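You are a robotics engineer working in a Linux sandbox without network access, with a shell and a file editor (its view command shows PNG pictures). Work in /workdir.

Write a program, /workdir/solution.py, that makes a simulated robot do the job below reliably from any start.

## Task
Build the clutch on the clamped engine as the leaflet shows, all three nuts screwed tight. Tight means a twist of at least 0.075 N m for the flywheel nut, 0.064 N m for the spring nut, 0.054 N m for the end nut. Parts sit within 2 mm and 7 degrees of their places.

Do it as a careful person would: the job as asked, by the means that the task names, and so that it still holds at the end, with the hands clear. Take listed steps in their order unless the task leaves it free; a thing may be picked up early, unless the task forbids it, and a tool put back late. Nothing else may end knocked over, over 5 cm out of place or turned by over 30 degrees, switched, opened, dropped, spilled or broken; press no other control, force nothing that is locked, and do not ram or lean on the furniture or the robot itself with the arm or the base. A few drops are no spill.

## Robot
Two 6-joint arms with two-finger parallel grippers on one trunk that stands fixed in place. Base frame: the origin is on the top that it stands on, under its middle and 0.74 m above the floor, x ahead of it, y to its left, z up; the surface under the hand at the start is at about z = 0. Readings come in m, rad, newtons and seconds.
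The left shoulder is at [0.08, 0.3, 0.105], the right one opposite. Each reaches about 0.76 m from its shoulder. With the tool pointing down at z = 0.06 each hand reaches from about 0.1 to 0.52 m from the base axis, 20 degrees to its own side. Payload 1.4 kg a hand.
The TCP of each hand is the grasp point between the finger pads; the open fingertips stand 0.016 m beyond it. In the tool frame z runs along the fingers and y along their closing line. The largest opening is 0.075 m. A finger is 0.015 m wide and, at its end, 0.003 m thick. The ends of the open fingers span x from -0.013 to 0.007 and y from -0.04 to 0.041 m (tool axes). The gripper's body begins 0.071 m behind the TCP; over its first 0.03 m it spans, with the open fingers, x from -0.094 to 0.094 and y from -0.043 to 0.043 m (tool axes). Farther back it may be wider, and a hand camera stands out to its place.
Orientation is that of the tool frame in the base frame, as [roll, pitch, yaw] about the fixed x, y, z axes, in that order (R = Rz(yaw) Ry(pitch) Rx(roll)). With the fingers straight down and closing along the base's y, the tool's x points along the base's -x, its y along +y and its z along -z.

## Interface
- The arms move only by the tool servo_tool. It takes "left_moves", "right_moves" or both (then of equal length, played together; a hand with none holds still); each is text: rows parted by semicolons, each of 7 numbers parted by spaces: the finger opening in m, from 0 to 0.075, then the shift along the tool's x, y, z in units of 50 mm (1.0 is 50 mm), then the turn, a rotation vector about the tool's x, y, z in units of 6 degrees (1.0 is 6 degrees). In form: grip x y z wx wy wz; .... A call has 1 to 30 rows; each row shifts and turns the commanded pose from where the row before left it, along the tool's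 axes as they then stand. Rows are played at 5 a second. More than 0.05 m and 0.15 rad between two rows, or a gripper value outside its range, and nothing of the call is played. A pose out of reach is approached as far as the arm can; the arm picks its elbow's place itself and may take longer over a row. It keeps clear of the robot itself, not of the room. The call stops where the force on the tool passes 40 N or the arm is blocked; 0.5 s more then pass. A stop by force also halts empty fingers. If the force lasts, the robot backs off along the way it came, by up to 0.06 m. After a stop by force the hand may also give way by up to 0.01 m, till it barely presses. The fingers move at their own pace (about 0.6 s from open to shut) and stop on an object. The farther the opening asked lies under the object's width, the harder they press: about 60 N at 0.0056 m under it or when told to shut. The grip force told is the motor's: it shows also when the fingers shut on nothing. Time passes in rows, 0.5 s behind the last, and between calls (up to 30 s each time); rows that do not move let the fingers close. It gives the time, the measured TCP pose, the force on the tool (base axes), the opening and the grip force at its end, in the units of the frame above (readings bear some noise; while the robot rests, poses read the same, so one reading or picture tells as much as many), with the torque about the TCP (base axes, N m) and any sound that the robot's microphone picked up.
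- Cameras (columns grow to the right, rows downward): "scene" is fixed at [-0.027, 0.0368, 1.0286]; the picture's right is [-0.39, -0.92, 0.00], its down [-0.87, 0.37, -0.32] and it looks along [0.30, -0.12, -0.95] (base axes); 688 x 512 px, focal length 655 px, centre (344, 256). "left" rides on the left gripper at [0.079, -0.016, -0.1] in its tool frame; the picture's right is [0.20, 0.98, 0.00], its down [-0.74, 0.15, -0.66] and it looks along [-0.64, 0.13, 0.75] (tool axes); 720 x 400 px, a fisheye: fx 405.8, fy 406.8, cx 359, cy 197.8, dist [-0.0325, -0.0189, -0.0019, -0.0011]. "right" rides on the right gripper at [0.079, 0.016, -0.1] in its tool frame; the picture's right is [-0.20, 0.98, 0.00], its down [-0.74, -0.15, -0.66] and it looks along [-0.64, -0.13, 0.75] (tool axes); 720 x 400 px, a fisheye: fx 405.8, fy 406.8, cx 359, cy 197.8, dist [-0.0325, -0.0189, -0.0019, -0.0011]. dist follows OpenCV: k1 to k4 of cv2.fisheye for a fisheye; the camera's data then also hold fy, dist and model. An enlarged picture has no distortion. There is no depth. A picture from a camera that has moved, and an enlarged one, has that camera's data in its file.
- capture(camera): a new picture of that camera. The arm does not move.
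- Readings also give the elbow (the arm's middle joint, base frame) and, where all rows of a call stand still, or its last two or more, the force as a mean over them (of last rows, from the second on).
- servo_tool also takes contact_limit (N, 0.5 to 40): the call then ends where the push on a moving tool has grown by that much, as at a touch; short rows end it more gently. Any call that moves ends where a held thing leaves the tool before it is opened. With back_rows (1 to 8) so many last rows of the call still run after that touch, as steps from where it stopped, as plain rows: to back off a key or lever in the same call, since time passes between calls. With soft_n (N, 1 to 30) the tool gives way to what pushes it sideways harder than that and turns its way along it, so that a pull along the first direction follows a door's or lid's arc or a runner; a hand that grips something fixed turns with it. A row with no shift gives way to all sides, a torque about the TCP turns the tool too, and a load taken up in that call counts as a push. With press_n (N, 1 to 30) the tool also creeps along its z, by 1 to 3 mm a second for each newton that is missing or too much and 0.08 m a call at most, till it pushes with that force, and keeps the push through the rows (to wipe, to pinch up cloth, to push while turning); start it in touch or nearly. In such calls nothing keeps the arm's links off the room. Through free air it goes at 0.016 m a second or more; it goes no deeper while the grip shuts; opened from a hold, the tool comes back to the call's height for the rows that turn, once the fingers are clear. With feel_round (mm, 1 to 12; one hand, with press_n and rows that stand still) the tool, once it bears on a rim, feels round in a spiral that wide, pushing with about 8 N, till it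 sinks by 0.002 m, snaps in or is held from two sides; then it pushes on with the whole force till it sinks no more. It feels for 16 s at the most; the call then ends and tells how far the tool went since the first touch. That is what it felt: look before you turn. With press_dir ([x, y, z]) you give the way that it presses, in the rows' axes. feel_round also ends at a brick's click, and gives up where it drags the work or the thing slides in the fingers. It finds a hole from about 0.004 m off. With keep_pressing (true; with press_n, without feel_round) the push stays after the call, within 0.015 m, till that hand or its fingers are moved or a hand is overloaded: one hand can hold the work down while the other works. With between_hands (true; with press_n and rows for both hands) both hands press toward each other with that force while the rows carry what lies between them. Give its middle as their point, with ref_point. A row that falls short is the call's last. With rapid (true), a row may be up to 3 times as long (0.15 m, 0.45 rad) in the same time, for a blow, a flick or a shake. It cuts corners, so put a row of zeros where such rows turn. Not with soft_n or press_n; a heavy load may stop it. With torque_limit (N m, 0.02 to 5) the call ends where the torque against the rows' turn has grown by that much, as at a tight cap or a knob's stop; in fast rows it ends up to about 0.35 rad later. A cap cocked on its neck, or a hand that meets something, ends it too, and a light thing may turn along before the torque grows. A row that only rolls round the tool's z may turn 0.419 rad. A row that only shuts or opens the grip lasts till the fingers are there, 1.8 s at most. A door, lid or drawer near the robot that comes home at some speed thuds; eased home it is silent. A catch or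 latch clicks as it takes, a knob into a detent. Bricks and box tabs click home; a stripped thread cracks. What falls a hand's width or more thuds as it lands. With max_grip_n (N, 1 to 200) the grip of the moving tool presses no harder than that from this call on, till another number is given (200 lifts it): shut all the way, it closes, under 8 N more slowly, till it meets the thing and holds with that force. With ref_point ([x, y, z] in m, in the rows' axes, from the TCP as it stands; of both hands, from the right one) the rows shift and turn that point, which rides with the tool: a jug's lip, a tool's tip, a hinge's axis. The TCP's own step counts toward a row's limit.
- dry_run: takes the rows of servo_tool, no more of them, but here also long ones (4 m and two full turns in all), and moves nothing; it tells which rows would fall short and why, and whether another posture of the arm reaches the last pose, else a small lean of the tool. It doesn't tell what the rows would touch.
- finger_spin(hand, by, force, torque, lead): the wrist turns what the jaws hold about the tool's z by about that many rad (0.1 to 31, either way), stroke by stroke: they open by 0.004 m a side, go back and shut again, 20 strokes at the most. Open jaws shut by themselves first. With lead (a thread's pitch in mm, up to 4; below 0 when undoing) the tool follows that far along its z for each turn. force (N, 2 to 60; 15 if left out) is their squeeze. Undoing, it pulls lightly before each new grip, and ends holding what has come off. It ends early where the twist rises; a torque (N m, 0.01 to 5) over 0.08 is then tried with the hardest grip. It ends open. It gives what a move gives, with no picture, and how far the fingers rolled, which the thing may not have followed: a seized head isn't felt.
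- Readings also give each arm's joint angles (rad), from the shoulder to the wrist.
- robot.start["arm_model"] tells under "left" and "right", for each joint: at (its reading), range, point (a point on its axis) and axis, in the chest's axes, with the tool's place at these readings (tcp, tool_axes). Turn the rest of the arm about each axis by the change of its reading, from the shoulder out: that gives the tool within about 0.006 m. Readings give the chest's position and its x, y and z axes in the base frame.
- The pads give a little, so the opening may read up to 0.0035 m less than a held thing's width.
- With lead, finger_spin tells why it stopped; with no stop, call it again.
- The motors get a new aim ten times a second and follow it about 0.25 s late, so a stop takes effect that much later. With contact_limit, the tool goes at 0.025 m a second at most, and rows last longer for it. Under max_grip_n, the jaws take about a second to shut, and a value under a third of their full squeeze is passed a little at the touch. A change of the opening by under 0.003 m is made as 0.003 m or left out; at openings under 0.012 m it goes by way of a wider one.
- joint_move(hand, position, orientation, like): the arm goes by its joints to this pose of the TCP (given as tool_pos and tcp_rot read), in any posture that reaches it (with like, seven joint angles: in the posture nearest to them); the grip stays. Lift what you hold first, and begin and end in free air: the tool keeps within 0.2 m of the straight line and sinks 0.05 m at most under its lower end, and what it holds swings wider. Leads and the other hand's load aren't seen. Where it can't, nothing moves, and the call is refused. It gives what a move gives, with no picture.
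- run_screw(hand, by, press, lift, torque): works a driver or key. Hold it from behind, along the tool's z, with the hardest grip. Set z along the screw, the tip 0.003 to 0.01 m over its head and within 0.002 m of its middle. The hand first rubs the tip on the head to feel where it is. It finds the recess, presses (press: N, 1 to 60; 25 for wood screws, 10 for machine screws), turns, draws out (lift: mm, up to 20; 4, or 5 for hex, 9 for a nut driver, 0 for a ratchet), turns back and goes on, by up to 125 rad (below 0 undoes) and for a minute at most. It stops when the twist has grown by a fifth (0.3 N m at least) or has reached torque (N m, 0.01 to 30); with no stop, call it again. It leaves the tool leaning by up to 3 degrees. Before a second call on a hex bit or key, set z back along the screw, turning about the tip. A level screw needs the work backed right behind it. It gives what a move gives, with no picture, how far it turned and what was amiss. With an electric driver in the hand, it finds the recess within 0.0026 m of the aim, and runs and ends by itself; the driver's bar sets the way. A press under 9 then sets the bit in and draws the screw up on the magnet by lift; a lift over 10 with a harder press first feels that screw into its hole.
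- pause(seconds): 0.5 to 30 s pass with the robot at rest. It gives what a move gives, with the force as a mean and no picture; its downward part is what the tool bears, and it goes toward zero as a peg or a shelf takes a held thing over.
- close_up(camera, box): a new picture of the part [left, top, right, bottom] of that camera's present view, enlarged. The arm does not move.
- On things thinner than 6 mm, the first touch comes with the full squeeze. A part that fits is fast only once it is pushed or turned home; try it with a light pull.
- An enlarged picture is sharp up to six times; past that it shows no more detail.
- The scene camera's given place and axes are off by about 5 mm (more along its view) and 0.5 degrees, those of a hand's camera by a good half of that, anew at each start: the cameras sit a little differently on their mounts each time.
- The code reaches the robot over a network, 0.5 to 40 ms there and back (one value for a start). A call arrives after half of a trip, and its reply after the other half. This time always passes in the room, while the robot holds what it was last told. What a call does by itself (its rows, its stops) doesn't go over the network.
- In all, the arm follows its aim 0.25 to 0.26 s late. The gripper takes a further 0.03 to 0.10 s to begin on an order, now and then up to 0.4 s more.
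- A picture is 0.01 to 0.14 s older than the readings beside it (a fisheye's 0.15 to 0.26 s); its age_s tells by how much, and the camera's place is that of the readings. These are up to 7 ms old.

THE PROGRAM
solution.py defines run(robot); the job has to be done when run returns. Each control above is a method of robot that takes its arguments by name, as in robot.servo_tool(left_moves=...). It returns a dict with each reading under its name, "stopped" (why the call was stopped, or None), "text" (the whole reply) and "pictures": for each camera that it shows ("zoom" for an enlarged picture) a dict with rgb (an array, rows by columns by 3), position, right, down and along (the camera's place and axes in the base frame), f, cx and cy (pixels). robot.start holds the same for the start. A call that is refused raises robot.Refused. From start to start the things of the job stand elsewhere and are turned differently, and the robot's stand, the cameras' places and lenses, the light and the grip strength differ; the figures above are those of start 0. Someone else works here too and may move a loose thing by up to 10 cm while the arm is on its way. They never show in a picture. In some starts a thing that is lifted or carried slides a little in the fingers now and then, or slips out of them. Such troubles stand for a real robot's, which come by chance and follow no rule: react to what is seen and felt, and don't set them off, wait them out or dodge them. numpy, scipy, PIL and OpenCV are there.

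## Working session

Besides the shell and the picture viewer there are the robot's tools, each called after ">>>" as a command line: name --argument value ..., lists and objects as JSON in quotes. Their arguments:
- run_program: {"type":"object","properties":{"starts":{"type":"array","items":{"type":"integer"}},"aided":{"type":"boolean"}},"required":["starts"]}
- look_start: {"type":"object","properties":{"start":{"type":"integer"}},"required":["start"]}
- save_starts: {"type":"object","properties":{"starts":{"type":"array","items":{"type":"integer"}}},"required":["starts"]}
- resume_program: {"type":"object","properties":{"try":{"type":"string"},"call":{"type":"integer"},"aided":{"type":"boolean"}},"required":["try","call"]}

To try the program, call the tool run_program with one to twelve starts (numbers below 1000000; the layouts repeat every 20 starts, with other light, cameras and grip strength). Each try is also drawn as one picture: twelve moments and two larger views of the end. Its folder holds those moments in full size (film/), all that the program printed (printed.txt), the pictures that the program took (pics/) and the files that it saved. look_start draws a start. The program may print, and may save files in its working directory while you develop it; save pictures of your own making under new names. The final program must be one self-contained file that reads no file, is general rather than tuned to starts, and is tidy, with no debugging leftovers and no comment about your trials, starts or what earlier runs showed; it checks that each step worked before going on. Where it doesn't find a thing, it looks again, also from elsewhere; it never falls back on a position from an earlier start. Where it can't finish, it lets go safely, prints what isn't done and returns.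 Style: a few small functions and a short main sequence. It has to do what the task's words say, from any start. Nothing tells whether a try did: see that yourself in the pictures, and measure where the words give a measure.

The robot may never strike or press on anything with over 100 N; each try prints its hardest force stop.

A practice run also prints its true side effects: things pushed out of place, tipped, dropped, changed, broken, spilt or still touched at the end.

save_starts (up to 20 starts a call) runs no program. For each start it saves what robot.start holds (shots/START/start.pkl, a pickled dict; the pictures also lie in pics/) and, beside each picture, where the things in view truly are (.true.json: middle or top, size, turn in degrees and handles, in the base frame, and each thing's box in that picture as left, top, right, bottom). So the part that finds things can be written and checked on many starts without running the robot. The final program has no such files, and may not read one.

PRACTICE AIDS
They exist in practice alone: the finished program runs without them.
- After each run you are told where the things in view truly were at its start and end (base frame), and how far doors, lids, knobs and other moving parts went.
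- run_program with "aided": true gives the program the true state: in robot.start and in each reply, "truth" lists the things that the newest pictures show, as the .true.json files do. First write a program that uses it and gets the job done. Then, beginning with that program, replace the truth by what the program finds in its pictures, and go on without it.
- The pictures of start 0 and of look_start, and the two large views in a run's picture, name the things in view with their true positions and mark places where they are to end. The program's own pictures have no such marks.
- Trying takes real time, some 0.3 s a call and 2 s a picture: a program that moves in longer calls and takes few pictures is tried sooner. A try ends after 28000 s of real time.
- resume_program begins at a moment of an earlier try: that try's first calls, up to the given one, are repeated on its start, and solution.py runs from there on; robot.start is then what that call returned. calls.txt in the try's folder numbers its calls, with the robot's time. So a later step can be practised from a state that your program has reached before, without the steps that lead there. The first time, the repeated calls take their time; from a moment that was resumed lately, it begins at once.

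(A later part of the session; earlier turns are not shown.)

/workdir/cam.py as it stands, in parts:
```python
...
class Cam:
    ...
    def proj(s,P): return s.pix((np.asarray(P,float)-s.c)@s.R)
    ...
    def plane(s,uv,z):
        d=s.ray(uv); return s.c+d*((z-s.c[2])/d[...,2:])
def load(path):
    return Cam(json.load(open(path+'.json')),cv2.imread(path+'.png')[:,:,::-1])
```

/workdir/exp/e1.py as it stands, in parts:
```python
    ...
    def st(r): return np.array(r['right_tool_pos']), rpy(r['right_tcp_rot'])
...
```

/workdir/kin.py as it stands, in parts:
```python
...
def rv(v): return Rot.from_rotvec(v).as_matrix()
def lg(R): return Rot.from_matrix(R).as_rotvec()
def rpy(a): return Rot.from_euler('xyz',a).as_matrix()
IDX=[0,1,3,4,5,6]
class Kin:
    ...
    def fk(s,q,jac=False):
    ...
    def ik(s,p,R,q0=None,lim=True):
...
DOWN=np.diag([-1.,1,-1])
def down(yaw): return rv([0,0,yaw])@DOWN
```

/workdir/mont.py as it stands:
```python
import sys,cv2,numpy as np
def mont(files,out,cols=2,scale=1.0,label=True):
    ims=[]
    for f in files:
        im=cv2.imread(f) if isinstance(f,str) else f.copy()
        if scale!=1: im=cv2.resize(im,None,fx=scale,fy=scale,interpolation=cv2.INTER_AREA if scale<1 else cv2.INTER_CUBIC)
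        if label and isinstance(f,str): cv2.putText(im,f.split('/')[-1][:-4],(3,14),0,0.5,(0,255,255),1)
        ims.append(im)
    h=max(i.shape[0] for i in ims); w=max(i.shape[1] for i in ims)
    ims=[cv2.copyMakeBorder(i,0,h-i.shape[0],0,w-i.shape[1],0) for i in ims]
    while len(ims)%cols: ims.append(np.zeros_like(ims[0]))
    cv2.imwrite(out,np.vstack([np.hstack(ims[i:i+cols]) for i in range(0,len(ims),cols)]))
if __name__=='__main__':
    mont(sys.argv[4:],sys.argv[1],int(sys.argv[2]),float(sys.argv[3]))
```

```bash
cd /workdir; cat > arm0.py <<'EOF'
import pickle, time
np.set_printoptions(precision=4,suppress=True,linewidth=200)
LOG=open('log.txt','w')
def log(*a): print(*a,file=LOG,flush=True)
class Arm:
    def __init__(s,robot,side,r):
        s.robot=robot; s.side=side; s.K=Kin(ARM_MODEL[side] if 'arm_model' not in robot.start else robot.start['arm_model'][side])
        s.grip=0.075; s.take(r); s.cp=s.p.copy(); s.cR=s.R.copy()
    def take(s,r):
        s.r=r; s.p=np.array(r[s.side+'_tool_pos']); s.R=rpy(r[s.side+'_tcp_rot']); s.q=np.array(r[s.side+'_joint angles'])[IDX]
        s.F=np.array(r[s.side+'_wrist_force']); s.w=r[s.side+'_grip_width']
    def play(s,poses,**k):
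        for i in range(0,len(poses),30):
            rows=[]
            for p,R in poses[i:i+30]:
                rows.append(f"{s.grip:.4f} "+' '.join(f'{x:.6f}' for x in np.r_[s.cR.T@(p-s.cp)/0.05,lg(s.cR.T@R)/np.radians(6)]))
                s.cp,s.cR=p,R
            r=s.robot.servo_tool(**{s.side+'_moves':'; '.join(rows)},**k); s.take(r)
            if r['stopped'] or 'reach' in r['text']: log('STOP',r['stopped'],[l for l in r['text'].split('\n') if 'reach' in l])
            if r['stopped']:
                s.cp,s.cR=s.p.copy(),s.R.copy(); break
        return r
    def line(s,p,R=None,step=0.025,turn=0.12,still=0,**k):
        R=s.cR if R is None else R; p=np.array(p,float)
        w=lg(R@s.cR.T); n=max(1,int(np.ceil(max(np.linalg.norm(p-s.cp)/step,np.linalg.norm(w)/turn))))
        return s.play([(s.cp+(p-s.cp)*(i+1)/n,rv(w*(i+1)/n)@s.cR) for i in range(n)]+[(p,R)]*still,**k)
    def joints(s,p,R,**k):
        q0,_=s.K.ik(s.cp,s.cR,s.q,False); q1,e=s.K.ik(np.array(p),R,s.K.at)
        if e>1e-4: log('unreachable',p,e); return None
        n=int(np.ceil(np.abs(q1-q0).sum()/0.13))+1
        return s.play([s.K.fk(q0+(q1-q0)*(i+1)/n) for i in range(n)],**k)
NP=[0]
def grab(robot,cam,box=None,**meta):
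    r=robot.capture(camera=cam) if box is None else robot.close_up(camera=cam,box=[int(round(x)) for x in box])
    p=r['pictures'][cam if box is None else 'zoom']
    NP[0]+=1
    pickle.dump(dict(p,cam=cam,box=box,**meta),open(f'pic{NP[0]:03d}.pkl','wb'))
    return Cam(p)
EOF
cat > exp/e2.py <<'EOF'
def run(robot):
    r=robot.pause(seconds=0.5)
    A=Arm(robot,'right',r)
    sc=Cam(robot.start['pictures']['scene'])
    E=np.array([0.288,-0.088,0.09])
    def shots(targets):
        t0=time.time()
        m=dict(p=A.p,R=A.R,q=A.q)
        c=grab(robot,'right',**m)
        log('pose',NP[0],A.p,A.q,'cmd',A.cp,time.time()-t0)
        for P,h in targets:
            u,v=c.proj(P); u=np.clip(u,1.8*h,720-1.8*h); v=np.clip(v,h,400-h)
            grab(robot,'right',[u-1.8*h,v-h,u+1.8*h,v+h],**m)
        u,v=sc.proj(A.p+A.R@[0,0,-0.03]); grab(robot,'scene',[u-67,v-50,u+67,v+50],**m)
    A.line([0.33,-0.28,0.16],down(0))
    for yaw,d,tilt,z in [(0.7,0.08,0,0.16),(0.0,0.08,0,0.16),(1.5,0.08,0,0.16),(2.3,0.06,0,0.16),(-0.7,0.05,0,0.16),(0.7,0.0,0,0.163),(0.7,0.02,0.3,0.2),(0.7,0.10,0.6,0.12)]:
        R=rv([0,0,yaw])@rv([0,-tilt,0])@DOWN
        p=E-d*np.array([np.cos(yaw),np.sin(yaw),0]); p[2]=z
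        if A.joints(p,R) is None: continue
        shots([(E+[0,0,0.02],70),(E-[0,0,0.07],100)])
    A.joints([0.2,-0.15,0.16],down(0.7))
    u,v=sc.proj(E-[0,0,0.02]); grab(robot,'scene',[u-80,v-60,u+80,v+60])
EOF
cat kin.py cam.py arm0.py exp/e2.py > solution.py
```

```text
(no output)
```

>>> run_program --starts '[5]'

```text
start 5: the program ran to its end; ended at 33 s after 44 calls; force stops 0; side effects: none; picture: runs/006_start5/film.png
truly, at the start (base frame, m): brass collet middle [0.202, 0.141, 0.021], turned -67.0 degrees; blue flywheel middle [0.239, -0.338, 0.008], turned 26.0 degrees; pressure plate middle [0.2, 0.089, 0.019], turned 8.0 degrees; yellow clutch shoe middle [0.219, -0.224, 0.02], turned 43.0 degrees; clutch spring middle [0.289, 0.165, 0.014], turned 3.0 degrees; two-speed clutch bell middle [0.141, -0.055, 0.021], turned 146.0 degrees; large pinion middle [0.318, -0.211, 0.021], turned 143.0 degrees; small pinion middle [0.3, 0.085, 0.021], turned 158.0 degrees; flywheel nut middle [0.221, -0.039, 0.007], turned -4.0 degrees; spring nut middle [0.268, -0.217, 0.021], turned -82.0 degrees; end nut middle [0.252, 0.139, 0.022], turned -92.0 degrees; long coil spring middle [0.377, 0.288, 0.034], turned -20.0 degrees; short coil spring middle [0.329, 0.288, 0.032], turned 120.0 degrees; thick spring collar middle [0.377, 0.338, 0.016], turned -90.0 degrees; thin spring collar middle [0.329, 0.338, 0.013], turned -90.0 degrees; spring cup middle [0.377, 0.388, 0.015], turned -90.0 degrees
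truly, at the end (base frame, m): brass collet middle [0.202, 0.141, 0.021], turned -67.0 degrees; blue flywheel middle [0.239, -0.338, 0.008], turned 26.0 degrees; pressure plate middle [0.2, 0.089, 0.019], turned 8.0 degrees; yellow clutch shoe middle [0.219, -0.224, 0.02], turned 43.0 degrees; clutch spring middle [0.289, 0.165, 0.014], turned 3.0 degrees; two-speed clutch bell middle [0.141, -0.055, 0.021], turned 146.0 degrees; large pinion middle [0.318, -0.211, 0.021], turned 143.0 degrees; small pinion middle [0.3, 0.085, 0.021], turned 158.0 degrees; flywheel nut middle [0.221, -0.039, 0.007], turned -4.0 degrees; spring nut middle [0.268, -0.217, 0.021], turned -82.0 degrees; end nut middle [0.252, 0.139, 0.022], turned -92.0 degrees; long coil spring middle [0.377, 0.288, 0.034], turned -20.0 degrees; short coil spring middle [0.329, 0.288, 0.032], turned 120.0 degrees; thick spring collar middle [0.377, 0.338, 0.016], turned -90.0 degrees; thin spring collar middle [0.329, 0.338, 0.013], turned -90.0 degrees; spring cup middle [0.377, 0.388, 0.015], turned -90.0 degrees
```

```bash
cd /workdir; ls runs/006_start5 runs/006_start5/*/ | head -120 | tr '\n' ' '; find runs/006_start5 -name log.txt | xargs cat
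```

```text
runs/006_start5: calls.txt film film.png log.txt pic001.pkl pic002.pkl pic003.pkl pic004.pkl pic005.pkl pic006.pkl pic007.pkl pic008.pkl pic009.pkl pic010.pkl pic011.pkl pic012.pkl pic013.pkl pic014.pkl pic015.pkl pic016.pkl pic017.pkl pic018.pkl pic019.pkl pic020.pkl pic021.pkl pic022.pkl pic023.pkl pic024.pkl pic025.pkl pic026.pkl pic027.pkl pic028.pkl pic029.pkl pic030.pkl pic031.pkl pic032.pkl pic033.pkl pics printed.txt solution.py  runs/006_start5/film/: 00_0s.png 01_7s.png 02_7s.png 03_13s.png 04_13s.png 05_19s.png 06_19s.png 07_25s.png 08_25s.png 09_33s.png 10_33s.png 11_33s.png  runs/006_start5/pics/: 000_left.json 000_left.png 000_right.json 000_right.png 000_scene.json 000_scene.png 004_right.json 004_right.png 005_zoom.json 005_zoom.png 006_zoom.json 006_zoom.png 007_zoom.json 007_zoom.png 010_right.json 010_right.png 011_zoom.json 011_zoom.png 012_zoom.json 012_zoom.png 013_zoom.json 013_zoom.png 015_right.json 015_right.png 016_zoom.json 016_zoom.png 017_zoom.json 017_zoom.png 018_zoom.json 018_zoom.png 021_right.json 021_right.png 022_zoom.json 022_zoom.png 023_zoom.json 023_zoom.png 024_zoom.json 024_zoom.png 027_right.json 027_right.png 028_zoom.json 028_zoom.png 029_zoom.json 029_zoom.png 030_zoom.json 030_zoom.png 032_right.json 032_right.png 033_zoom.json 033_zoom.png 034_zoom.json 034_zoom.png 035_zoom.json 035_zoom.png 038_right.json 038_right.png 039_zoom.json 039_zoom.png 040_zoom.json 040_zoom.png 041_zoom.json 041_zoom.png 043_right.json pose 1 [ 0.2285 -0.1389  0.159 ] [0.752 0.026 1.665 1.452 1.569 0.052] cmd [ 0.2268 -0.1395  0.16  ] 0.8757953643798828
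pose 5 [ 0.2078 -0.0895  0.1594] [0.831 0.054 1.634 1.454 1.567 0.829] cmd [ 0.208 -0.088  0.16 ] 0.7990970611572266
pose 9 [ 0.282  -0.1665  0.1593] [ 0.667  0.065  1.623  1.456  1.571 -0.829] cmd [ 0.2823 -0.1678  0.16  ] 1.0017955303192139
pose 13 [ 0.3281 -0.1353  0.1603] [ 0.691  0.15   1.524  1.466  1.571 -1.599] cmd [ 0.328  -0.1327  0.16  ] 1.095710277557373
pose 17 [ 0.2501 -0.0583  0.1602] [0.759 0.15  1.524 1.468 1.567 1.456] cmd [ 0.2498 -0.0558  0.16  ] 0.7972824573516846
pose 21 [ 0.2869 -0.088   0.1642] [0.744 0.339 1.272 1.531 1.569 0.047] cmd [ 0.288 -0.088  0.163] 0.7606730461120605
pose 25 [ 0.2736 -0.1008  0.2009] [0.75  0.017 1.492 1.342 1.581 0.049] cmd [ 0.2727 -0.1009  0.2   ] 0.8044419288635254
STOP stopped in row 18 (right hand): the arm was blocked (forearm on something outside); the commanded pose is now the measured one []
pose 29 [ 0.219  -0.1479  0.123 ] [ 0.782 -0.511  2.246  0.904  1.614  0.072] cmd [ 0.219  -0.1479  0.123 ] 0.7844407558441162
```

```bash
cd /workdir; P=runs/006_start5/pics; python3 mont.py v/a.png 2 1 $P/004_right.png $P/005_zoom.png $P/021_right.png $P/006_zoom.png $P/032_right.png $P/033_zoom.png; python3 mont.py v/b.png 2 1 $P/007_zoom.png $P/018_zoom.png $P/035_zoom.png $P/04[6]_zoom.png; cat $P/005_zoom.json $P/004_right.json; ls $P | tail -12
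```

```text
{"position": [0.1584, -0.1768, 0.2592], "right": [-0.4756, 0.8797, 0.0024], "down": [0.6648, 0.3577, 0.6558], "along": [0.576, 0.3135, -0.7549], "f": 1078.7, "cx": 267.9, "cy": 248.3, "age_s": 0.198}{"position": [0.1584, -0.1768, 0.2592], "right": [-0.4757, 0.8796, 0.0025], "down": [0.6648, 0.3577, 0.6558], "along": [0.5759, 0.3136, -0.7549], "f": 405.8, "cx": 359.0, "cy": 197.8, "fy": 406.8, "dist": [-0.0325, -0.0189, -0.0019, -0.0011], "model": "fisheye", "age_s": 0.201}041_zoom.json
041_zoom.png
043_right.json
043_right.png
044_zoom.json
044_zoom.png
045_zoom.json
045_zoom.png
046_zoom.json
046_zoom.png
049_zoom.json
049_zoom.png
```

View /workdir/v/a.png

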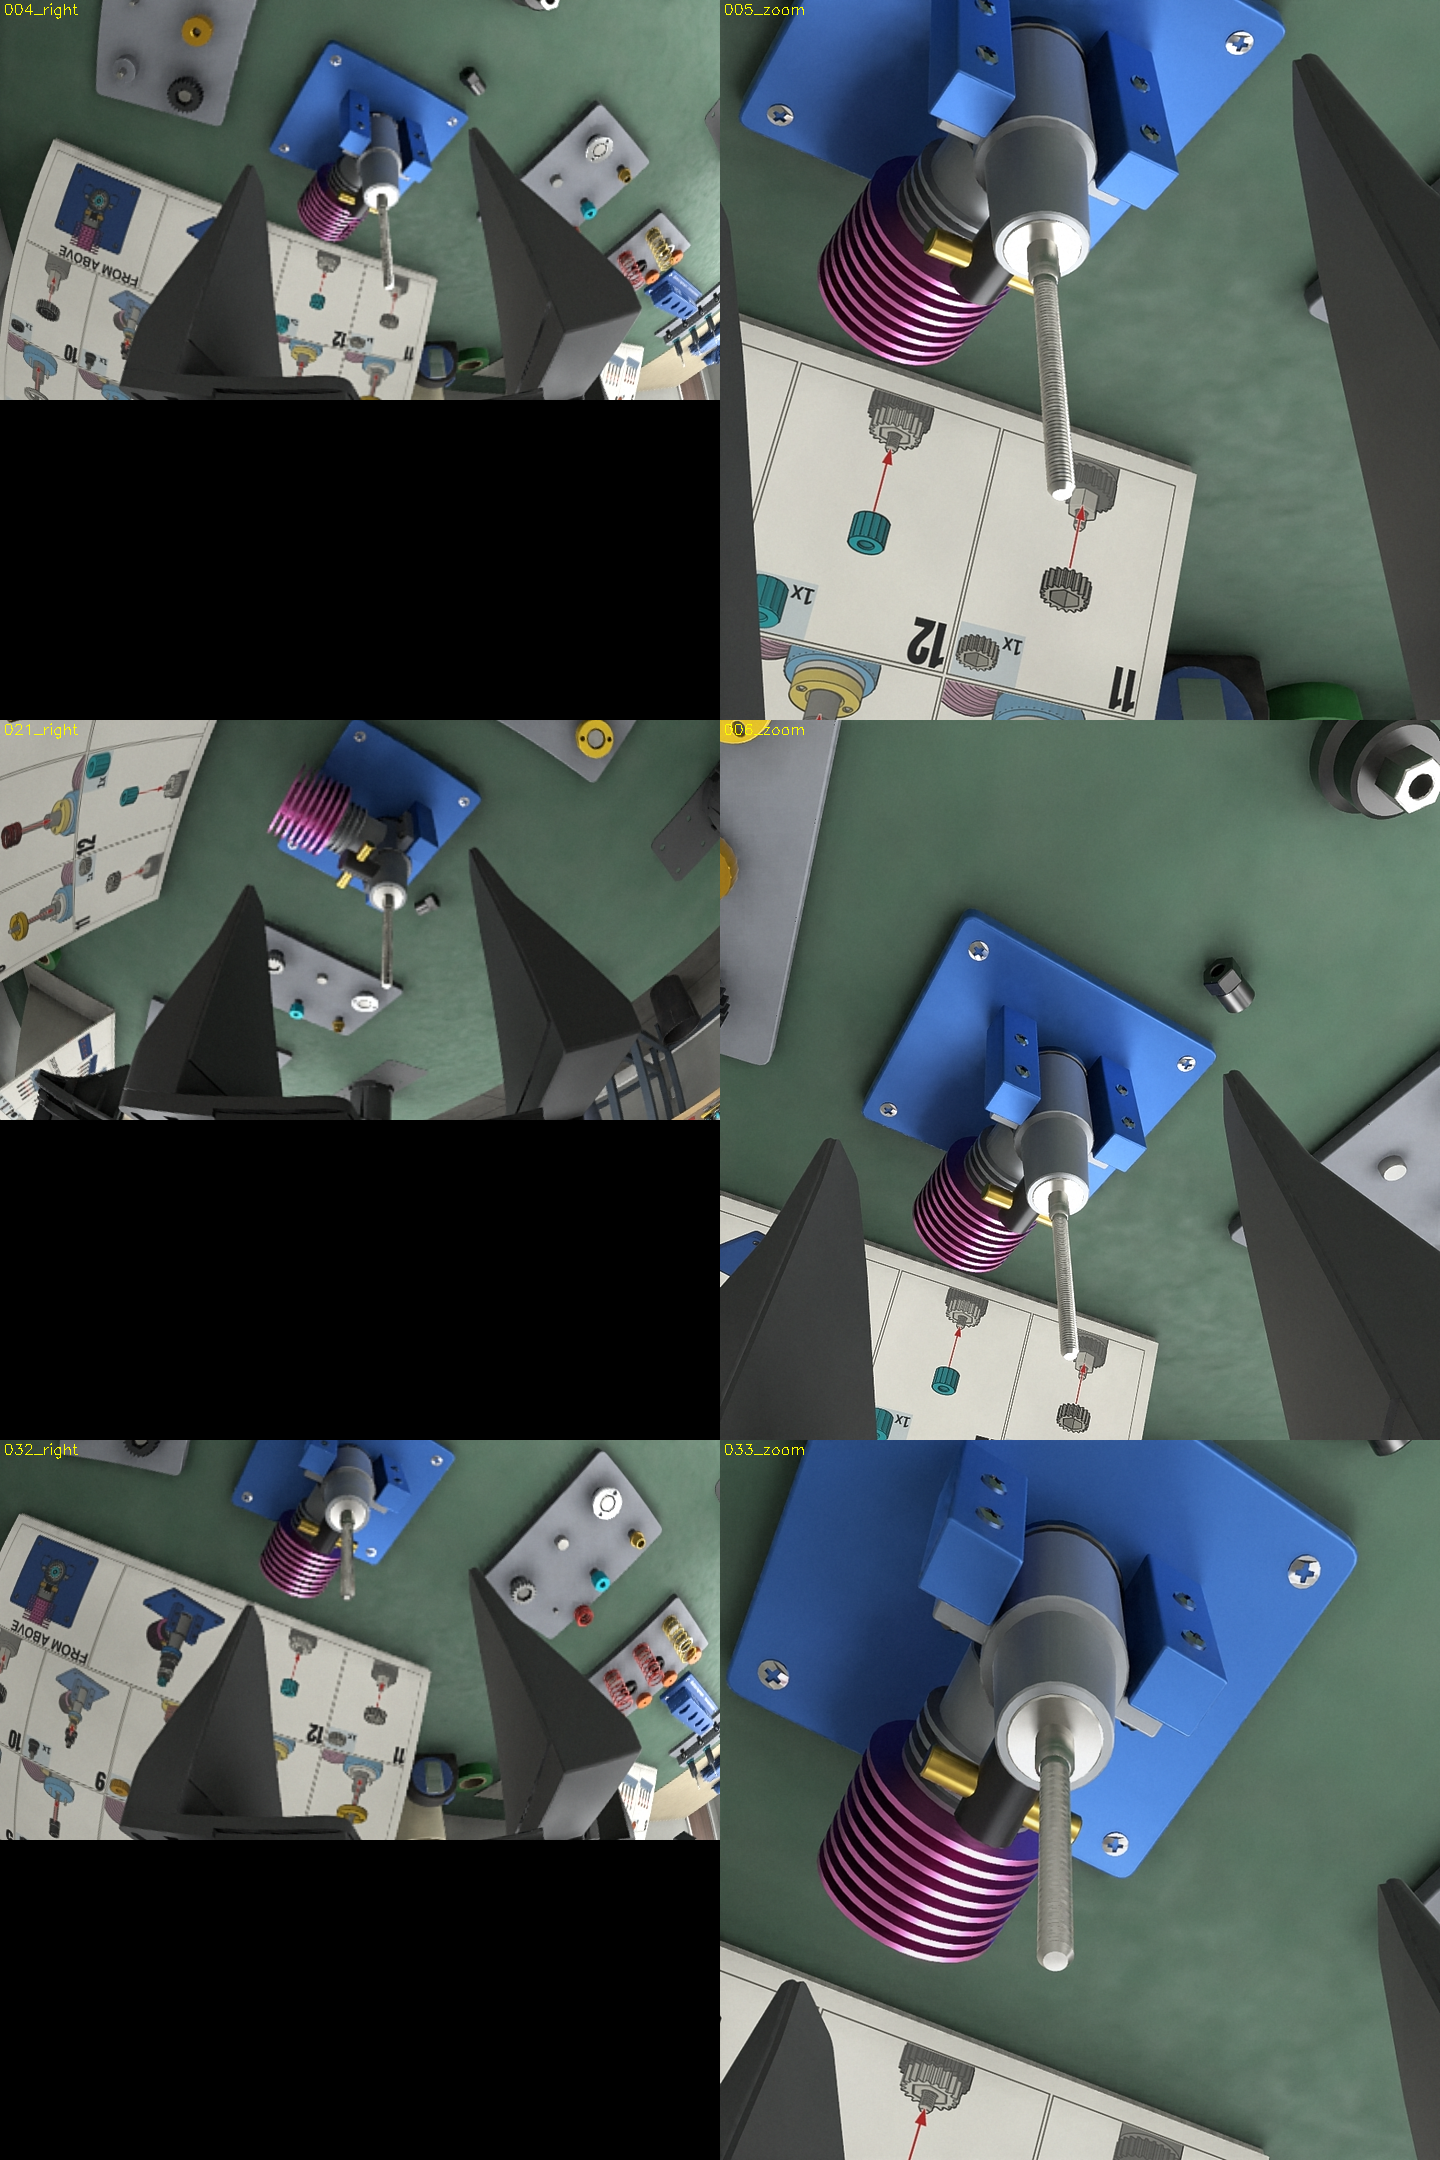

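View /workdir/v/b.png

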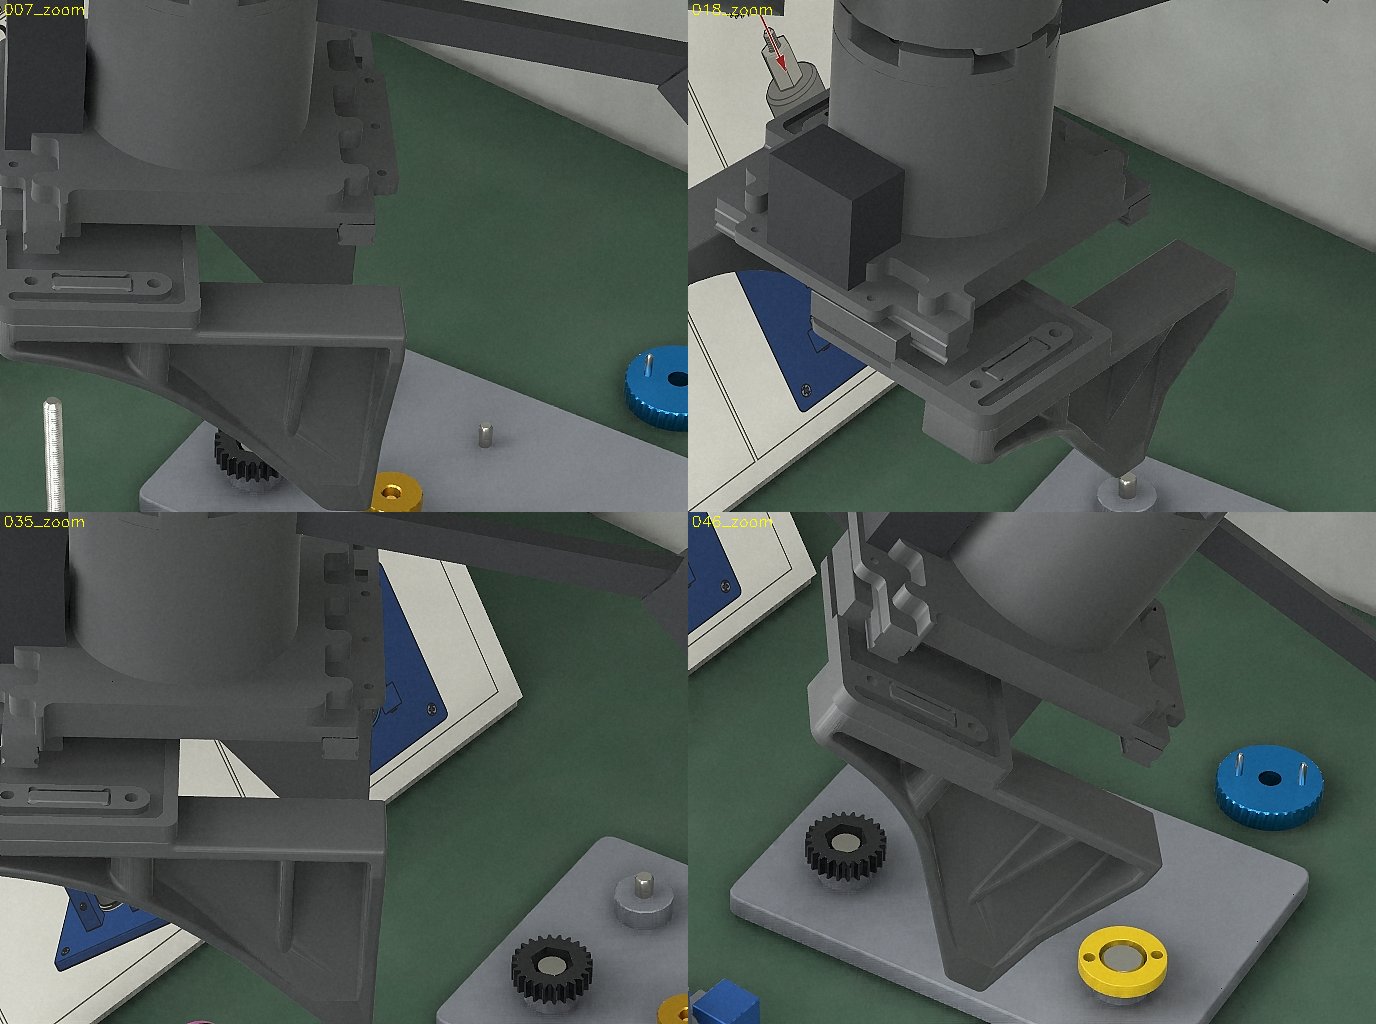

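```bash
cd /workdir; python3 -c "
from cam import *
np.set_printoptions(precision=1,suppress=True)
c=load('runs/003_start5/pics/010_zoom')
o=np.array([688,512])
O=np.array([0.2885,-0.0865,0])
def pl(uv,z): return (c.plane(np.array(uv)-o,z)-O)*1000
def zz(uv,xy):
    zs=np.arange(0,0.16,0.0002); e=np.linalg.norm(c.proj(np.c_[np.tile(xy,(len(zs),1)),zs])-(np.array(uv)-o),axis=1); return zs[e.argmin()],e.min()
print('screws',pl([[856,858],[1029,970],[1205,814]],0.008))
print('corn',pl([[820,862],[1033,1002],[1243,812]],0.008))
b=c.plane(np.array([1035,917])-o,0.008); print(b-O, zz([1032,810],b[:2]))
z=zz([1032,810],b[:2])[0]
print(pl([[1001,792],[1028,780],[1057,795],[1032,810]],z)); print(pl([[1088,727],[1117,711],[1143,727],[1118,742]],z))
for n,uv in dict(tip=[1045,561],thr=[1048,680],top=[1050,698],sh=[1052,758],bot=[1055,830]).items(): print(n,zz(uv,O[:2]))
print(np.linalg.norm(O+[0,0,0.07]-c.c)/c.f[0]*1000)
"; python3 - <<'EOF'
import cv2
im=cv2.imread('/workdir/runs/006_start5/pics/049_zoom.png'); print(im.shape)
a=cv2.imread('/workdir/runs/006_start5/pics/044_zoom.png'); b=cv2.imread('/workdir/runs/006_start5/pics/022_zoom.png')
import numpy as np
cv2.imwrite('/workdir/v/a.png',np.hstack([a,b]))
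EOF
```

```text
screws [[ 49.9  47.5   8. ]
 [-31.9  48.4   8. ]
 [-32.  -47.    8. ]]
corn [[ 58.4  56.8   8. ]
 [-42.4  58.3   8. ]
 [-42.  -56.4   8. ]]
[-0.  0.  0.] (np.float64(0.0604), np.float64(1.8811521388832344))
[[ -4.3  28.6  60.4]
 [ -7.6  18.6  60.4]
 [-19.9  17.8  60.4]
 [-18.   28.4  60.4]]
[[ -6.6 -13.9  60.4]
 [ -9.2 -26.3  60.4]
 [-21.3 -25.8  60.4]
 [-19.4 -14.7  60.4]]
tip (np.float64(0.14120000000000002), np.float64(5.026881061185266))
thr (np.float64(0.0886), np.float64(3.3281467525368553))
top (np.float64(0.08020000000000001), np.float64(4.613616969408337))
sh (np.float64(0.051800000000000006), np.float64(4.246585643825064))
bot (np.float64(0.0164), np.float64(4.400514043095757))
0.3409197243768891
(512, 688, 3)
```

View /workdir/v/a.png

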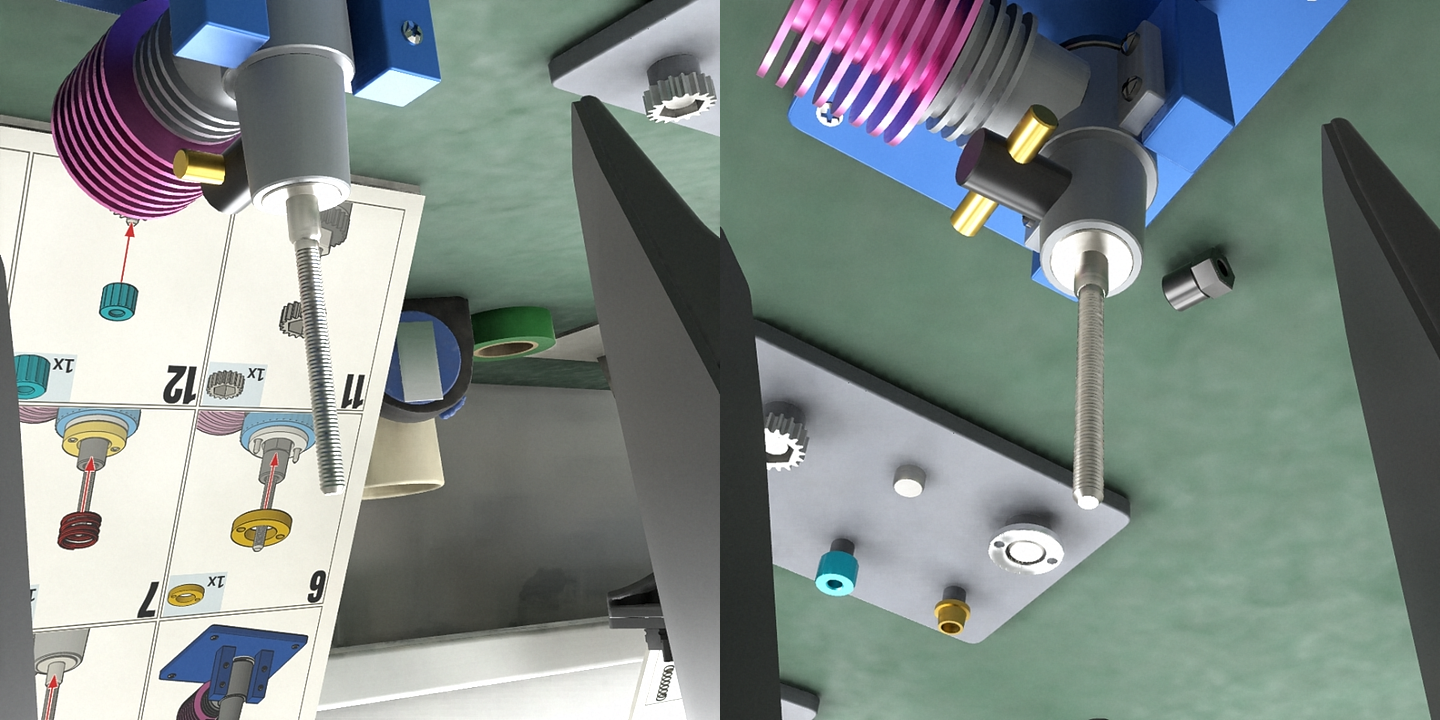

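```bash
cd /workdir; mkdir -p src; cat > src/geo.py <<'EOF'
import cv2
import numpy as np
from scipy.spatial.transform import Rotation

MM = 1e-3
DEG = np.pi / 180
EX, EY, EZ = np.eye(3)


# ---------------------------------------------------------------- rigid motions

def turn(vector):
    return cv2.Rodrigues(np.asarray(vector, float))[0]


def turn_vector(R):
    return Rotation.from_matrix(R).as_rotvec()


def pose(position=(0, 0, 0), R=None):
    T = np.eye(4)
    T[:3, 3] = position
    if R is not None:
        T[:3, :3] = R
    return T


def inverse(T):
    return pose(-T[:3, :3].T @ T[:3, 3], T[:3, :3].T)


def apply(T, points):
    return np.asarray(points, float) @ T[:3, :3].T + T[:3, 3]


def twist(v):
    """The small motion with shift v[:3] and rotation vector v[3:]."""
    return pose(v[:3], turn(v[3:]))


def untwist(T):
    return np.r_[T[:3, 3], turn_vector(T[:3, :3])]


def unit(v):
    v = np.asarray(v, float)
    return v / np.maximum(np.linalg.norm(v, axis=-1, keepdims=True), 1e-12)


def orthonormal(M):
    U, _, V = np.linalg.svd(np.asarray(M, float))
    return U @ V


def turn_onto(a, b):
    """The shortest rotation that takes direction a to direction b."""
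    axis = np.cross(a, b)
    return turn(unit(axis) * np.arctan2(np.linalg.norm(axis), np.dot(a, b)))


def wrap(angle, period=2 * np.pi):
    return (angle + period / 2) % period - period / 2


def heading(T):
    return np.arctan2(T[1, 0], T[0, 0])


def angle_between(a, b):
    return np.arctan2(np.linalg.norm(np.cross(a, b)), np.dot(a, b))


def upright(position, yaw=0.0):
    return pose(position, turn(EZ * yaw))


EOF
cat > src/view.py <<'EOF'
# ---------------------------------------------------------------- pictures and edge fitting

class View:
    """A picture with its lens; `pose` places the camera in the room."""

    def __init__(self, picture):
        self.rgb = picture['rgb']
        axes = np.array([picture['right'], picture['down'], picture['along']], float)
        self.pose = pose(picture['position'], orthonormal(axes.T))
        self.focal = np.array([picture['f'], picture.get('fy', picture['f'])])
        self.centre = np.array([picture['cx'], picture['cy']])
        self.dist = picture['dist'] if picture.get('model') == 'fisheye' else None
        self.size = np.array(self.rgb.shape[1::-1])
        self.hidden = None
        self._tones = {}

    def _bend(self, angle):
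        return 1 + np.polyval(np.r_[self.dist[::-1], 0], angle ** 2)

    def pixels(self, X):
        """Pixels of points given in the camera's frame."""
        if self.dist is None:
            return X[..., :2] / np.maximum(X[..., 2:], 1e-3) * self.focal + self.centre
        angle = np.minimum(np.arctan2(np.linalg.norm(X[..., :2], axis=-1, keepdims=True), X[..., 2:]), 1.4)
        return unit(X[..., :2]) * angle * self._bend(angle) * self.focal + self.centre

    def project(self, points):
        return self.pixels(apply(inverse(self.pose), points))

    def rays(self, pixels):
        m = (np.asarray(pixels, float) - self.centre) / self.focal
        if self.dist is None:
            local = unit(np.concatenate([m, np.ones_like(m[..., :1])], -1))
        else:
            bent = angle = np.linalg.norm(m, axis=-1, keepdims=True)
            for _ in range(6):
                angle = bent / self._bend(angle)
            local = np.concatenate([unit(m) * np.sin(angle), np.cos(angle)], -1)
        return local @ self.pose[:3, :3].T

    def at_height(self, pixels, z):
        rays = self.rays(pixels)
        return self.pose[:3, 3] + rays * (z - self.pose[2, 3]) / np.minimum(rays[..., 2:], -1e-3)

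    def shows(self, pixels, margin=2):
        inside = np.all((pixels >= margin) & (pixels < self.size - 1 - margin), -1)
        if self.hidden is not None:
            at = np.clip(pixels, 0, self.size - 1).astype(int)
            inside &= ~self.hidden[at[..., 1], at[..., 0]]
        return inside

    def tones(self, blur=0.8):
        """Log colours, in which an edge is as strong in shadow as in light."""
        if blur not in self._tones:
            smooth = cv2.GaussianBlur(self.rgb.astype(np.float32), (0, 0), blur)
            self._tones[blur] = np.log(smooth + 25)
        return self._tones[blur]


def sample(image, pixels):
    flat = np.asarray(pixels, np.float32).reshape(-1, 2)
    rows = -(-len(flat) // 4096)
    grid = np.resize(flat, (rows * 4096, 2)).reshape(rows, 4096, 2) if rows > 1 else flat[None]
    values = cv2.remap(image, grid, None, cv2.INTER_LINEAR, borderMode=cv2.BORDER_REPLICATE)
    return values.reshape((-1,) + image.shape[2:])[:len(flat)].reshape(np.shape(pixels)[:-1] + image.shape[2:])


class Shape:
    """The edges and the solid body of a rigid thing, built from sizes in millimetres."""

    def __init__(self, spacing=1.0):
        self.spacing = spacing
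        self.lines, self.walls, self.solids = [], [], []

    def _count(self, length):
        return max(3, int(length / self.spacing))

    def line(self, a, b, frame=np.eye(4)):
        a, b = np.array(a, float), np.array(b, float)
        n = self._count(np.linalg.norm(b - a))
        points = a + (np.arange(n)[:, None] + 0.5) / n * (b - a)
        self.lines.append((apply(frame, points * MM), np.tile(frame[:3, :3] @ unit(b - a), (n, 1))))

    def rim(self, radius, z, frame=np.eye(4)):
        n = max(12, self._count(2 * np.pi * radius))
        a = (np.arange(n) + 0.5) * 2 * np.pi / n
        points = np.c_[radius * np.cos(a), radius * np.sin(a), np.full(n, z)]
        tangents = np.c_[-np.sin(a), np.cos(a), np.zeros(n)]
        self.lines.append((apply(frame, points * MM), tangents @ frame[:3, :3].T))

    def polygon(self, corners, z, frame=np.eye(4), trim=0.0):
        for a, b in zip(corners, np.roll(corners, -1, 0)):
            cut = unit(np.subtract(b, a)) * trim
            self.line([*(a + cut), z], [*(b - cut), z], frame)

    def wall(self, r0, z0, r1, z1, frame=np.eye(4)):
        """The outline of a cylinder or cone, which depends on the eye."""
        n = self._count(abs(z1 - z0))
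        s = (np.arange(n) + 0.5) / n
        self.walls.append((frame, (r0 + s * (r1 - r0)) * MM, (z0 + s * (z1 - z0)) * MM, (r1 - r0) / (z1 - z0)))

    def round_solid(self, r0, z0, r1, z1, bore=0.0, frame=np.eye(4)):
        def inside(points):
            x, y, z = np.moveaxis(apply(inverse(frame), points), -1, 0) / MM
            r = np.hypot(x, y)
            return (z > z0 + 0.1) & (z < z1 - 0.1) & (r < r0 + (r1 - r0) * (z - z0) / (z1 - z0) - 0.1) & (r >= bore)
        self.solids.append(inside)

    def box_solid(self, low, high):
        low, high = (np.array(low) + 0.1) * MM, (np.array(high) - 0.1) * MM
        self.solids.append(lambda points: np.all((points > low) & (points < high), -1))

    def drum(self, r0, z0, r1, z1, bore=0.0, frame=np.eye(4), rims=(True, True)):
        for shown, radius, z in zip(rims, (r0, r1), (z0, z1)):
            if shown:
                self.rim(radius, z, frame)
        self.wall(r0, z0, r1, z1, frame)
        self.round_solid(r0, z0, r1, z1, bore, frame)

    def edges(self, eye):
        """Edge points and their directions for an eye, all in the thing's own frame."""
        found = list(self.lines)
        for frame, r, z, slope in self.walls:
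            e = apply(inverse(frame), eye)
            spread = np.arccos(np.clip((r[0] + slope * (e[2] - z[0])) / max(np.hypot(*e[:2]), 1e-6), -1, 1))
            for a in np.arctan2(e[1], e[0]) + np.array([-spread, spread]):
                along = frame[:3, :3] @ unit([slope * np.cos(a), slope * np.sin(a), 1])
                found.append((apply(frame, np.c_[r * np.cos(a), r * np.sin(a), z]), np.tile(along, (len(r), 1))))
        return np.concatenate([f[0] for f in found]), np.concatenate([f[1] for f in found])

    def hides(self, points, eye):
        steps = np.r_[0.4, 0.8, np.arange(1.5, 20, 1.2), np.arange(20, 110, 3.0)] * MM
        along = points[:, None] + unit(eye - points)[:, None] * steps[:, None]
        hidden = np.zeros(len(points), bool)
        for inside in self.solids:
            hidden |= inside(along).any(1)
        return hidden


def visible_edges(view, shape, T, covers=()):
    """The edges of a shape at pose T that the view shows; covers are (shape, pose) pairs in the way."""
    eye = apply(inverse(T), view.pose[:3, 3])
    points, tangents = shape.edges(eye)
    keep = np.flatnonzero(view.shows(view.project(apply(T, points))))
    keep = keep[~shape.hides(points[keep], eye)]
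    for cover, U in covers:
        keep = keep[~cover.hides(apply(inverse(U) @ T, points[keep]), apply(inverse(U), view.pose[:3, 3]))]
    return points[keep], tangents[keep], keep


def edge_normals(view, T, points, tangents):
    pixels = view.project(apply(T, points))
    along = unit(view.project(apply(T, points + tangents * 1e-5)) - pixels)
    return pixels, along[:, ::-1] * [1, -1]


def edge_peaks(view, pixels, normals, reach, most=3):
    """Offsets along the normals, and strengths, of the strongest colour steps within reach."""
    offsets = np.arange(-reach - 2, reach + 3)
    line = pixels[:, None] + normals[:, None] * offsets[:, None]
    aside = (normals[:, ::-1] * [-1, 1])[:, None]
    profile = sum(sample(view.tones(), line + aside * s) for s in (-2, -1, 0, 1, 2)) / 5
    step = np.linalg.norm(profile[:, 2:] - profile[:, :-2], axis=-1)
    before, here, after = step[:, :-2], step[:, 1:-1], step[:, 2:]
    peak = np.where((here > before) & (here >= after), here, 0)
    exact = offsets[2:-2] + (before - after) / np.minimum(2 * (before - 2 * here + after), -1e-6)
    best = np.argsort(-peak, 1)[:, :most]
    strength = np.take_along_axis(peak, best, 1)
    return np.where(strength > 0, np.take_along_axis(exact, best, 1), 0), np.clip((strength - 0.04) / 0.25, 0, 1)


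def best_shift(view, pixels, normals, reach):
    """The picture shift that lays the edge points best on colour steps of their direction."""
    stride = max(1, int(reach / 14))
    tones = view.tones(0.9 * stride)
    gx, gy = (cv2.Sobel(tones, cv2.CV_32F, *d) * (stride / 4) for d in ((1, 0), (0, 1)))
    tensor = np.dstack([(gx * gx).sum(2), (gx * gy).sum(2), (gy * gy).sum(2)])
    pick = slice(None, None, max(1, len(pixels) // 250))
    nx, ny = normals[pick].T
    steps = np.arange(-(reach // stride), reach // stride + 1) * stride
    shifts = np.stack(np.meshgrid(steps, steps), -1).reshape(-1, 2)
    xx, xy, yy = np.moveaxis(sample(tensor, pixels[pick] + shifts[:, None]), -1, 0)
    across = xx * nx * nx + 2 * xy * nx * ny + yy * ny * ny
    score = (np.maximum(across - 3 * (xx + yy - across), 0) / (xx + yy + 0.015)).mean(1)
    return shifts[np.argmax(score)]


def fit_pose(view, shape, guess, doubt, search=0, covers=(), reach=8, pivot=np.eye(4)):
    """Refine the pose of a shape on its edges in a picture.

    `doubt` holds the standard errors of the guess, as shifts and turns of the pivot frame.
    Returns the pose and the share of the visible edges that the picture confirms.
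    """
    doubt = np.asarray(doubt, float)
    state = np.zeros(6)

    def placed(s):
        return guess @ pivot @ twist(s * doubt) @ inverse(pivot)

    def slopes(points, pixels):
        return np.stack([(view.project(apply(placed(state + 1e-3 * d), points)) - pixels) / 1e-3 for d in np.eye(6)], -1)

    for stage, width in enumerate((reach, max(3, reach // 2), 3)):
        points, tangents, _ = visible_edges(view, shape, placed(state), covers)
        if len(points) < 12:
            return guess, 0.0
        pixels, normals = edge_normals(view, placed(state), points, tangents)
        if search and stage == 0:
            J = slopes(points, pixels).mean(0)
            state = J.T @ np.linalg.solve(J @ J.T + np.eye(2), best_shift(view, pixels, normals, int(search)))
            points, tangents, _ = visible_edges(view, shape, placed(state), covers)
            if len(points) < 12:
                return guess, 0.0
            pixels, normals = edge_normals(view, placed(state), points, tangents)
        offsets, strength = edge_peaks(view, pixels, normals, width)
        J = np.einsum('ni,nij->nj', normals, slopes(points, pixels))
        change = np.zeros(6)
        for sigma in np.geomspace(width / 1.7, max(0.7, width / 5), 8):
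            weight = strength * np.exp(-0.5 * ((offsets - (J @ change)[:, None]) / sigma) ** 2)
            weight /= (weight.sum(1, keepdims=True) + 0.15) * (2 * sigma) ** 2
            change = np.linalg.solve((J.T * weight.sum(1)) @ J + np.eye(6), J.T @ (weight * offsets).sum(1) - state)
        state = state + change
    close = np.abs(offsets - (J @ change)[:, None]) < 1.3
    return placed(state), float(np.minimum((strength * close).max(1) * 3, 1).mean())


EOF
cat > dev.py <<'EOF'
import pickle,glob,json,sys,time
for _f in ['geo','view']: exec(open(f'/workdir/src/{_f}.py').read())
np.set_printoptions(precision=2,suppress=True,linewidth=200)
from mont import mont
from scipy.optimize import least_squares
def loadpic(path):
    d=pickle.load(open(path,'rb')); v=View(d); v.meta=d; return v
def overlay(view,items,scale=1,covers=(),im=None):
    if im is None:
        im=view.rgb[:,:,::-1].copy()
        if scale!=1: im=cv2.resize(im,None,fx=scale,fy=scale,interpolation=cv2.INTER_CUBIC)
    for k,(shape,T) in enumerate(items):
        P,t,_=visible_edges(view,shape,T,covers)
        for u in view.project(apply(T,P)):
            u=(u+0.5)*scale-0.5
            cv2.circle(im,tuple(int(round(x*16)) for x in u),14,[(0,0,255),(0,255,255),(255,0,255),(0,255,0)][k%4],-1,cv2.LINE_AA,4)
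    return im
def calibrate(make,par,free,obs,doubt,iters=4,reach=(8,5,3,3),sig=3.0,covers=lambda i:()):
    """obs: list of [views, T]; views share T. Fit shape parameters and poses."""
    par=dict(par); par0=dict(par)
    for it in range(iters):
        Shape._n=[]; Shape._i=None
        shape=make(**par); counts=list(Shape._n)
        M=[]
        for i,(views,T) in enumerate(obs):
            for v in views:
                P,t,keep=visible_edges(v,shape,T,covers(i))
                if len(P)<5: continue
                uv,n=edge_normals(v,T,P,t); off,st=edge_peaks(v,uv,n,reach[it])
                sc=st*np.exp(-0.5*(off/(reach[it]*0.6))**2); b=sc.argmax(1); a=np.arange(len(b)); ok=sc[a,b]>0.1
                M.append((i,v,keep[ok],(uv+n*off[a,b][:,None])[ok],n[ok],np.sqrt(st[a,b][ok])))
        def res(x):
            p=dict(par); p.update(zip(free,x[:len(free)]))
            Shape._n=counts; Shape._i=0
            sh=make(**p); Shape._i=None
            out=[(x[:len(free)]-[par0[k] for k in free])/sig,x[len(free):]*0.3]
            for i,v,keep,uv,n,w in M:
                T=obs[i][1]@twist(x[len(free)+6*i:][:6]*doubt)
                P=sh.edges(apply(inverse(T),v.pose[:3,3]))[0][keep]
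                out.append(((v.project(apply(T,P))-uv)*n).sum(1)*w)
            return np.concatenate(out)
        r=least_squares(res,np.r_[[par[k] for k in free],np.zeros(6*len(obs))],loss='cauchy',f_scale=max(0.5,reach[it]/5),max_nfev=12)
        par.update(zip(free,r.x[:len(free)]))
        for i in range(len(obs)): obs[i][1]=obs[i][1]@twist(r.x[len(free)+6*i:][:6]*doubt)
        print('median res',np.median(np.abs(r.fun)).round(3),len(r.fun))
    print(', '.join(f'{k}={par[k]:.2f}' for k in free))
    return par
Shape._n=[]; Shape._i=None
_cnt=Shape._count
def _count(self,length):
    if Shape._i is None:
        n=_cnt(self,length); Shape._n.append(n); return n
    Shape._i+=1; return Shape._n[Shape._i-1]
Shape._count=_count
EOF
cat > exp/cal_engine.py <<'EOF'
from dev import *
HEAD=lambda z: pose([0,0,z*MM],turn(EY*np.pi/2))
def engine(x0=-41,x1=59,w=56,t=8,sx0=-32,sx1=50,sy=48,sr=3.6,px0=-19,px1=-7,py0=16,py1=28,pz=60,cr=14.5,cz=52,nr0=11.5,nr1=10.5,nz=80,ir=8.5,kr=3.3,kz=89,sr2=2.5,tip=141,tr=1.6,hz=33,hr=23,hx0=38,hx1=66):
    s=Shape(2.0)
    c=np.array([[x0,-w],[x1,-w],[x1,w],[x0,w]])
    s.polygon(c,t,trim=6); s.polygon(c,0,trim=6); s.box_solid([x0,-w,0],[x1,w,t])
    for x in (sx0,sx1):
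        for y in (-sy,sy): s.rim(sr,t,pose([x*MM,y*MM,0]))
    for sg in (-1,1):
        c=np.array([[px0,sg*py0],[px1,sg*py0],[px1,sg*py1],[px0,sg*py1]])
        s.polygon(c,pz,trim=1)
        for x,y in c: s.line([x,y,t+3],[x,y,pz-1])
        s.box_solid([px0,min(sg*py0,sg*py1),t],[px1,max(sg*py0,sg*py1),pz])
    s.drum(cr,18,cr,cz,rims=(False,True))
    s.spacing=1.2
    s.drum(nr0,cz,nr1,nz,rims=(False,True)); s.rim(ir,nz)
    s.drum(kr,nz+1,kr,kz,rims=(False,False)); s.drum(sr2,kz+1,sr2,tip-1.5,rims=(False,False)); s.rim(tr,tip)
    s.spacing=2.5
    s.round_solid(hr,hx0,hr,hx1,frame=HEAD(hz)); s.round_solid(14,0,17,hx0,frame=HEAD(hz))
    s.rim(hr,hx1,HEAD(hz)); s.rim(hr,hx0,HEAD(hz))
    s.box_solid([8,-16,58],[28,16,72])
    return s
if __name__=='__main__':
    import inspect
    par={k:v.default for k,v in inspect.signature(engine).parameters.items()}
    sh=engine(); E=upright([0.2885,-0.0875,0])
    obs=[]; ims=[]
    for k in range(8):
        vs=[loadpic(f'runs/006_start5/pic{4*k+j:03d}.pkl') for j in (1,2,3)]
        for v in vs:
            g=v.rgb.astype(int); m=((g.max(2)<95)&(np.ptp(g,axis=2)<12)).astype(np.uint8)
            v.hidden=cv2.dilate(cv2.morphologyEx(m,cv2.MORPH_OPEN,np.ones((25,25))),np.ones((9,9)))>0
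        piv=inverse(E)@vs[0].pose@pose([0,0,0.13])
        dbt=[5*MM]*3+[3*DEG]*3
        t0=time.time()
        T,q=fit_pose(vs[0],sh,E,dbt,search=50,pivot=piv)
        T,q=fit_pose(vs[0],sh,T,dbt,pivot=piv)
        T,q2=fit_pose(vs[2],sh,T,dbt,pivot=piv)
        print(k,q,q2,time.time()-t0)
        obs.append([vs[1:],T]); ims.append(overlay(vs[2],[(sh,T)]))
    mont(ims,'v/a.png',4,0.5)
    pickle.dump([o[1] for o in obs],open('exp/eng_T.pkl','wb'))
EOF
PYTHONPATH=. python3 exp/cal_engine.py
```

```text
Traceback (most recent call last):
  File "/workdir/exp/cal_engine.py", line 1, in <module>
    from dev import *
  File "/workdir/dev.py", line 2, in <module>
    for _f in ['geo','view']: exec(open(f'/workdir/src/{_f}.py').read())
                              ~~~~^^^^^^^^^^^^^^^^^^^^^^^^^^^^^^^^^^^^^^
  File "<string>", line 1, in <module>
ModuleNotFoundError: No module named 'cv2'
```

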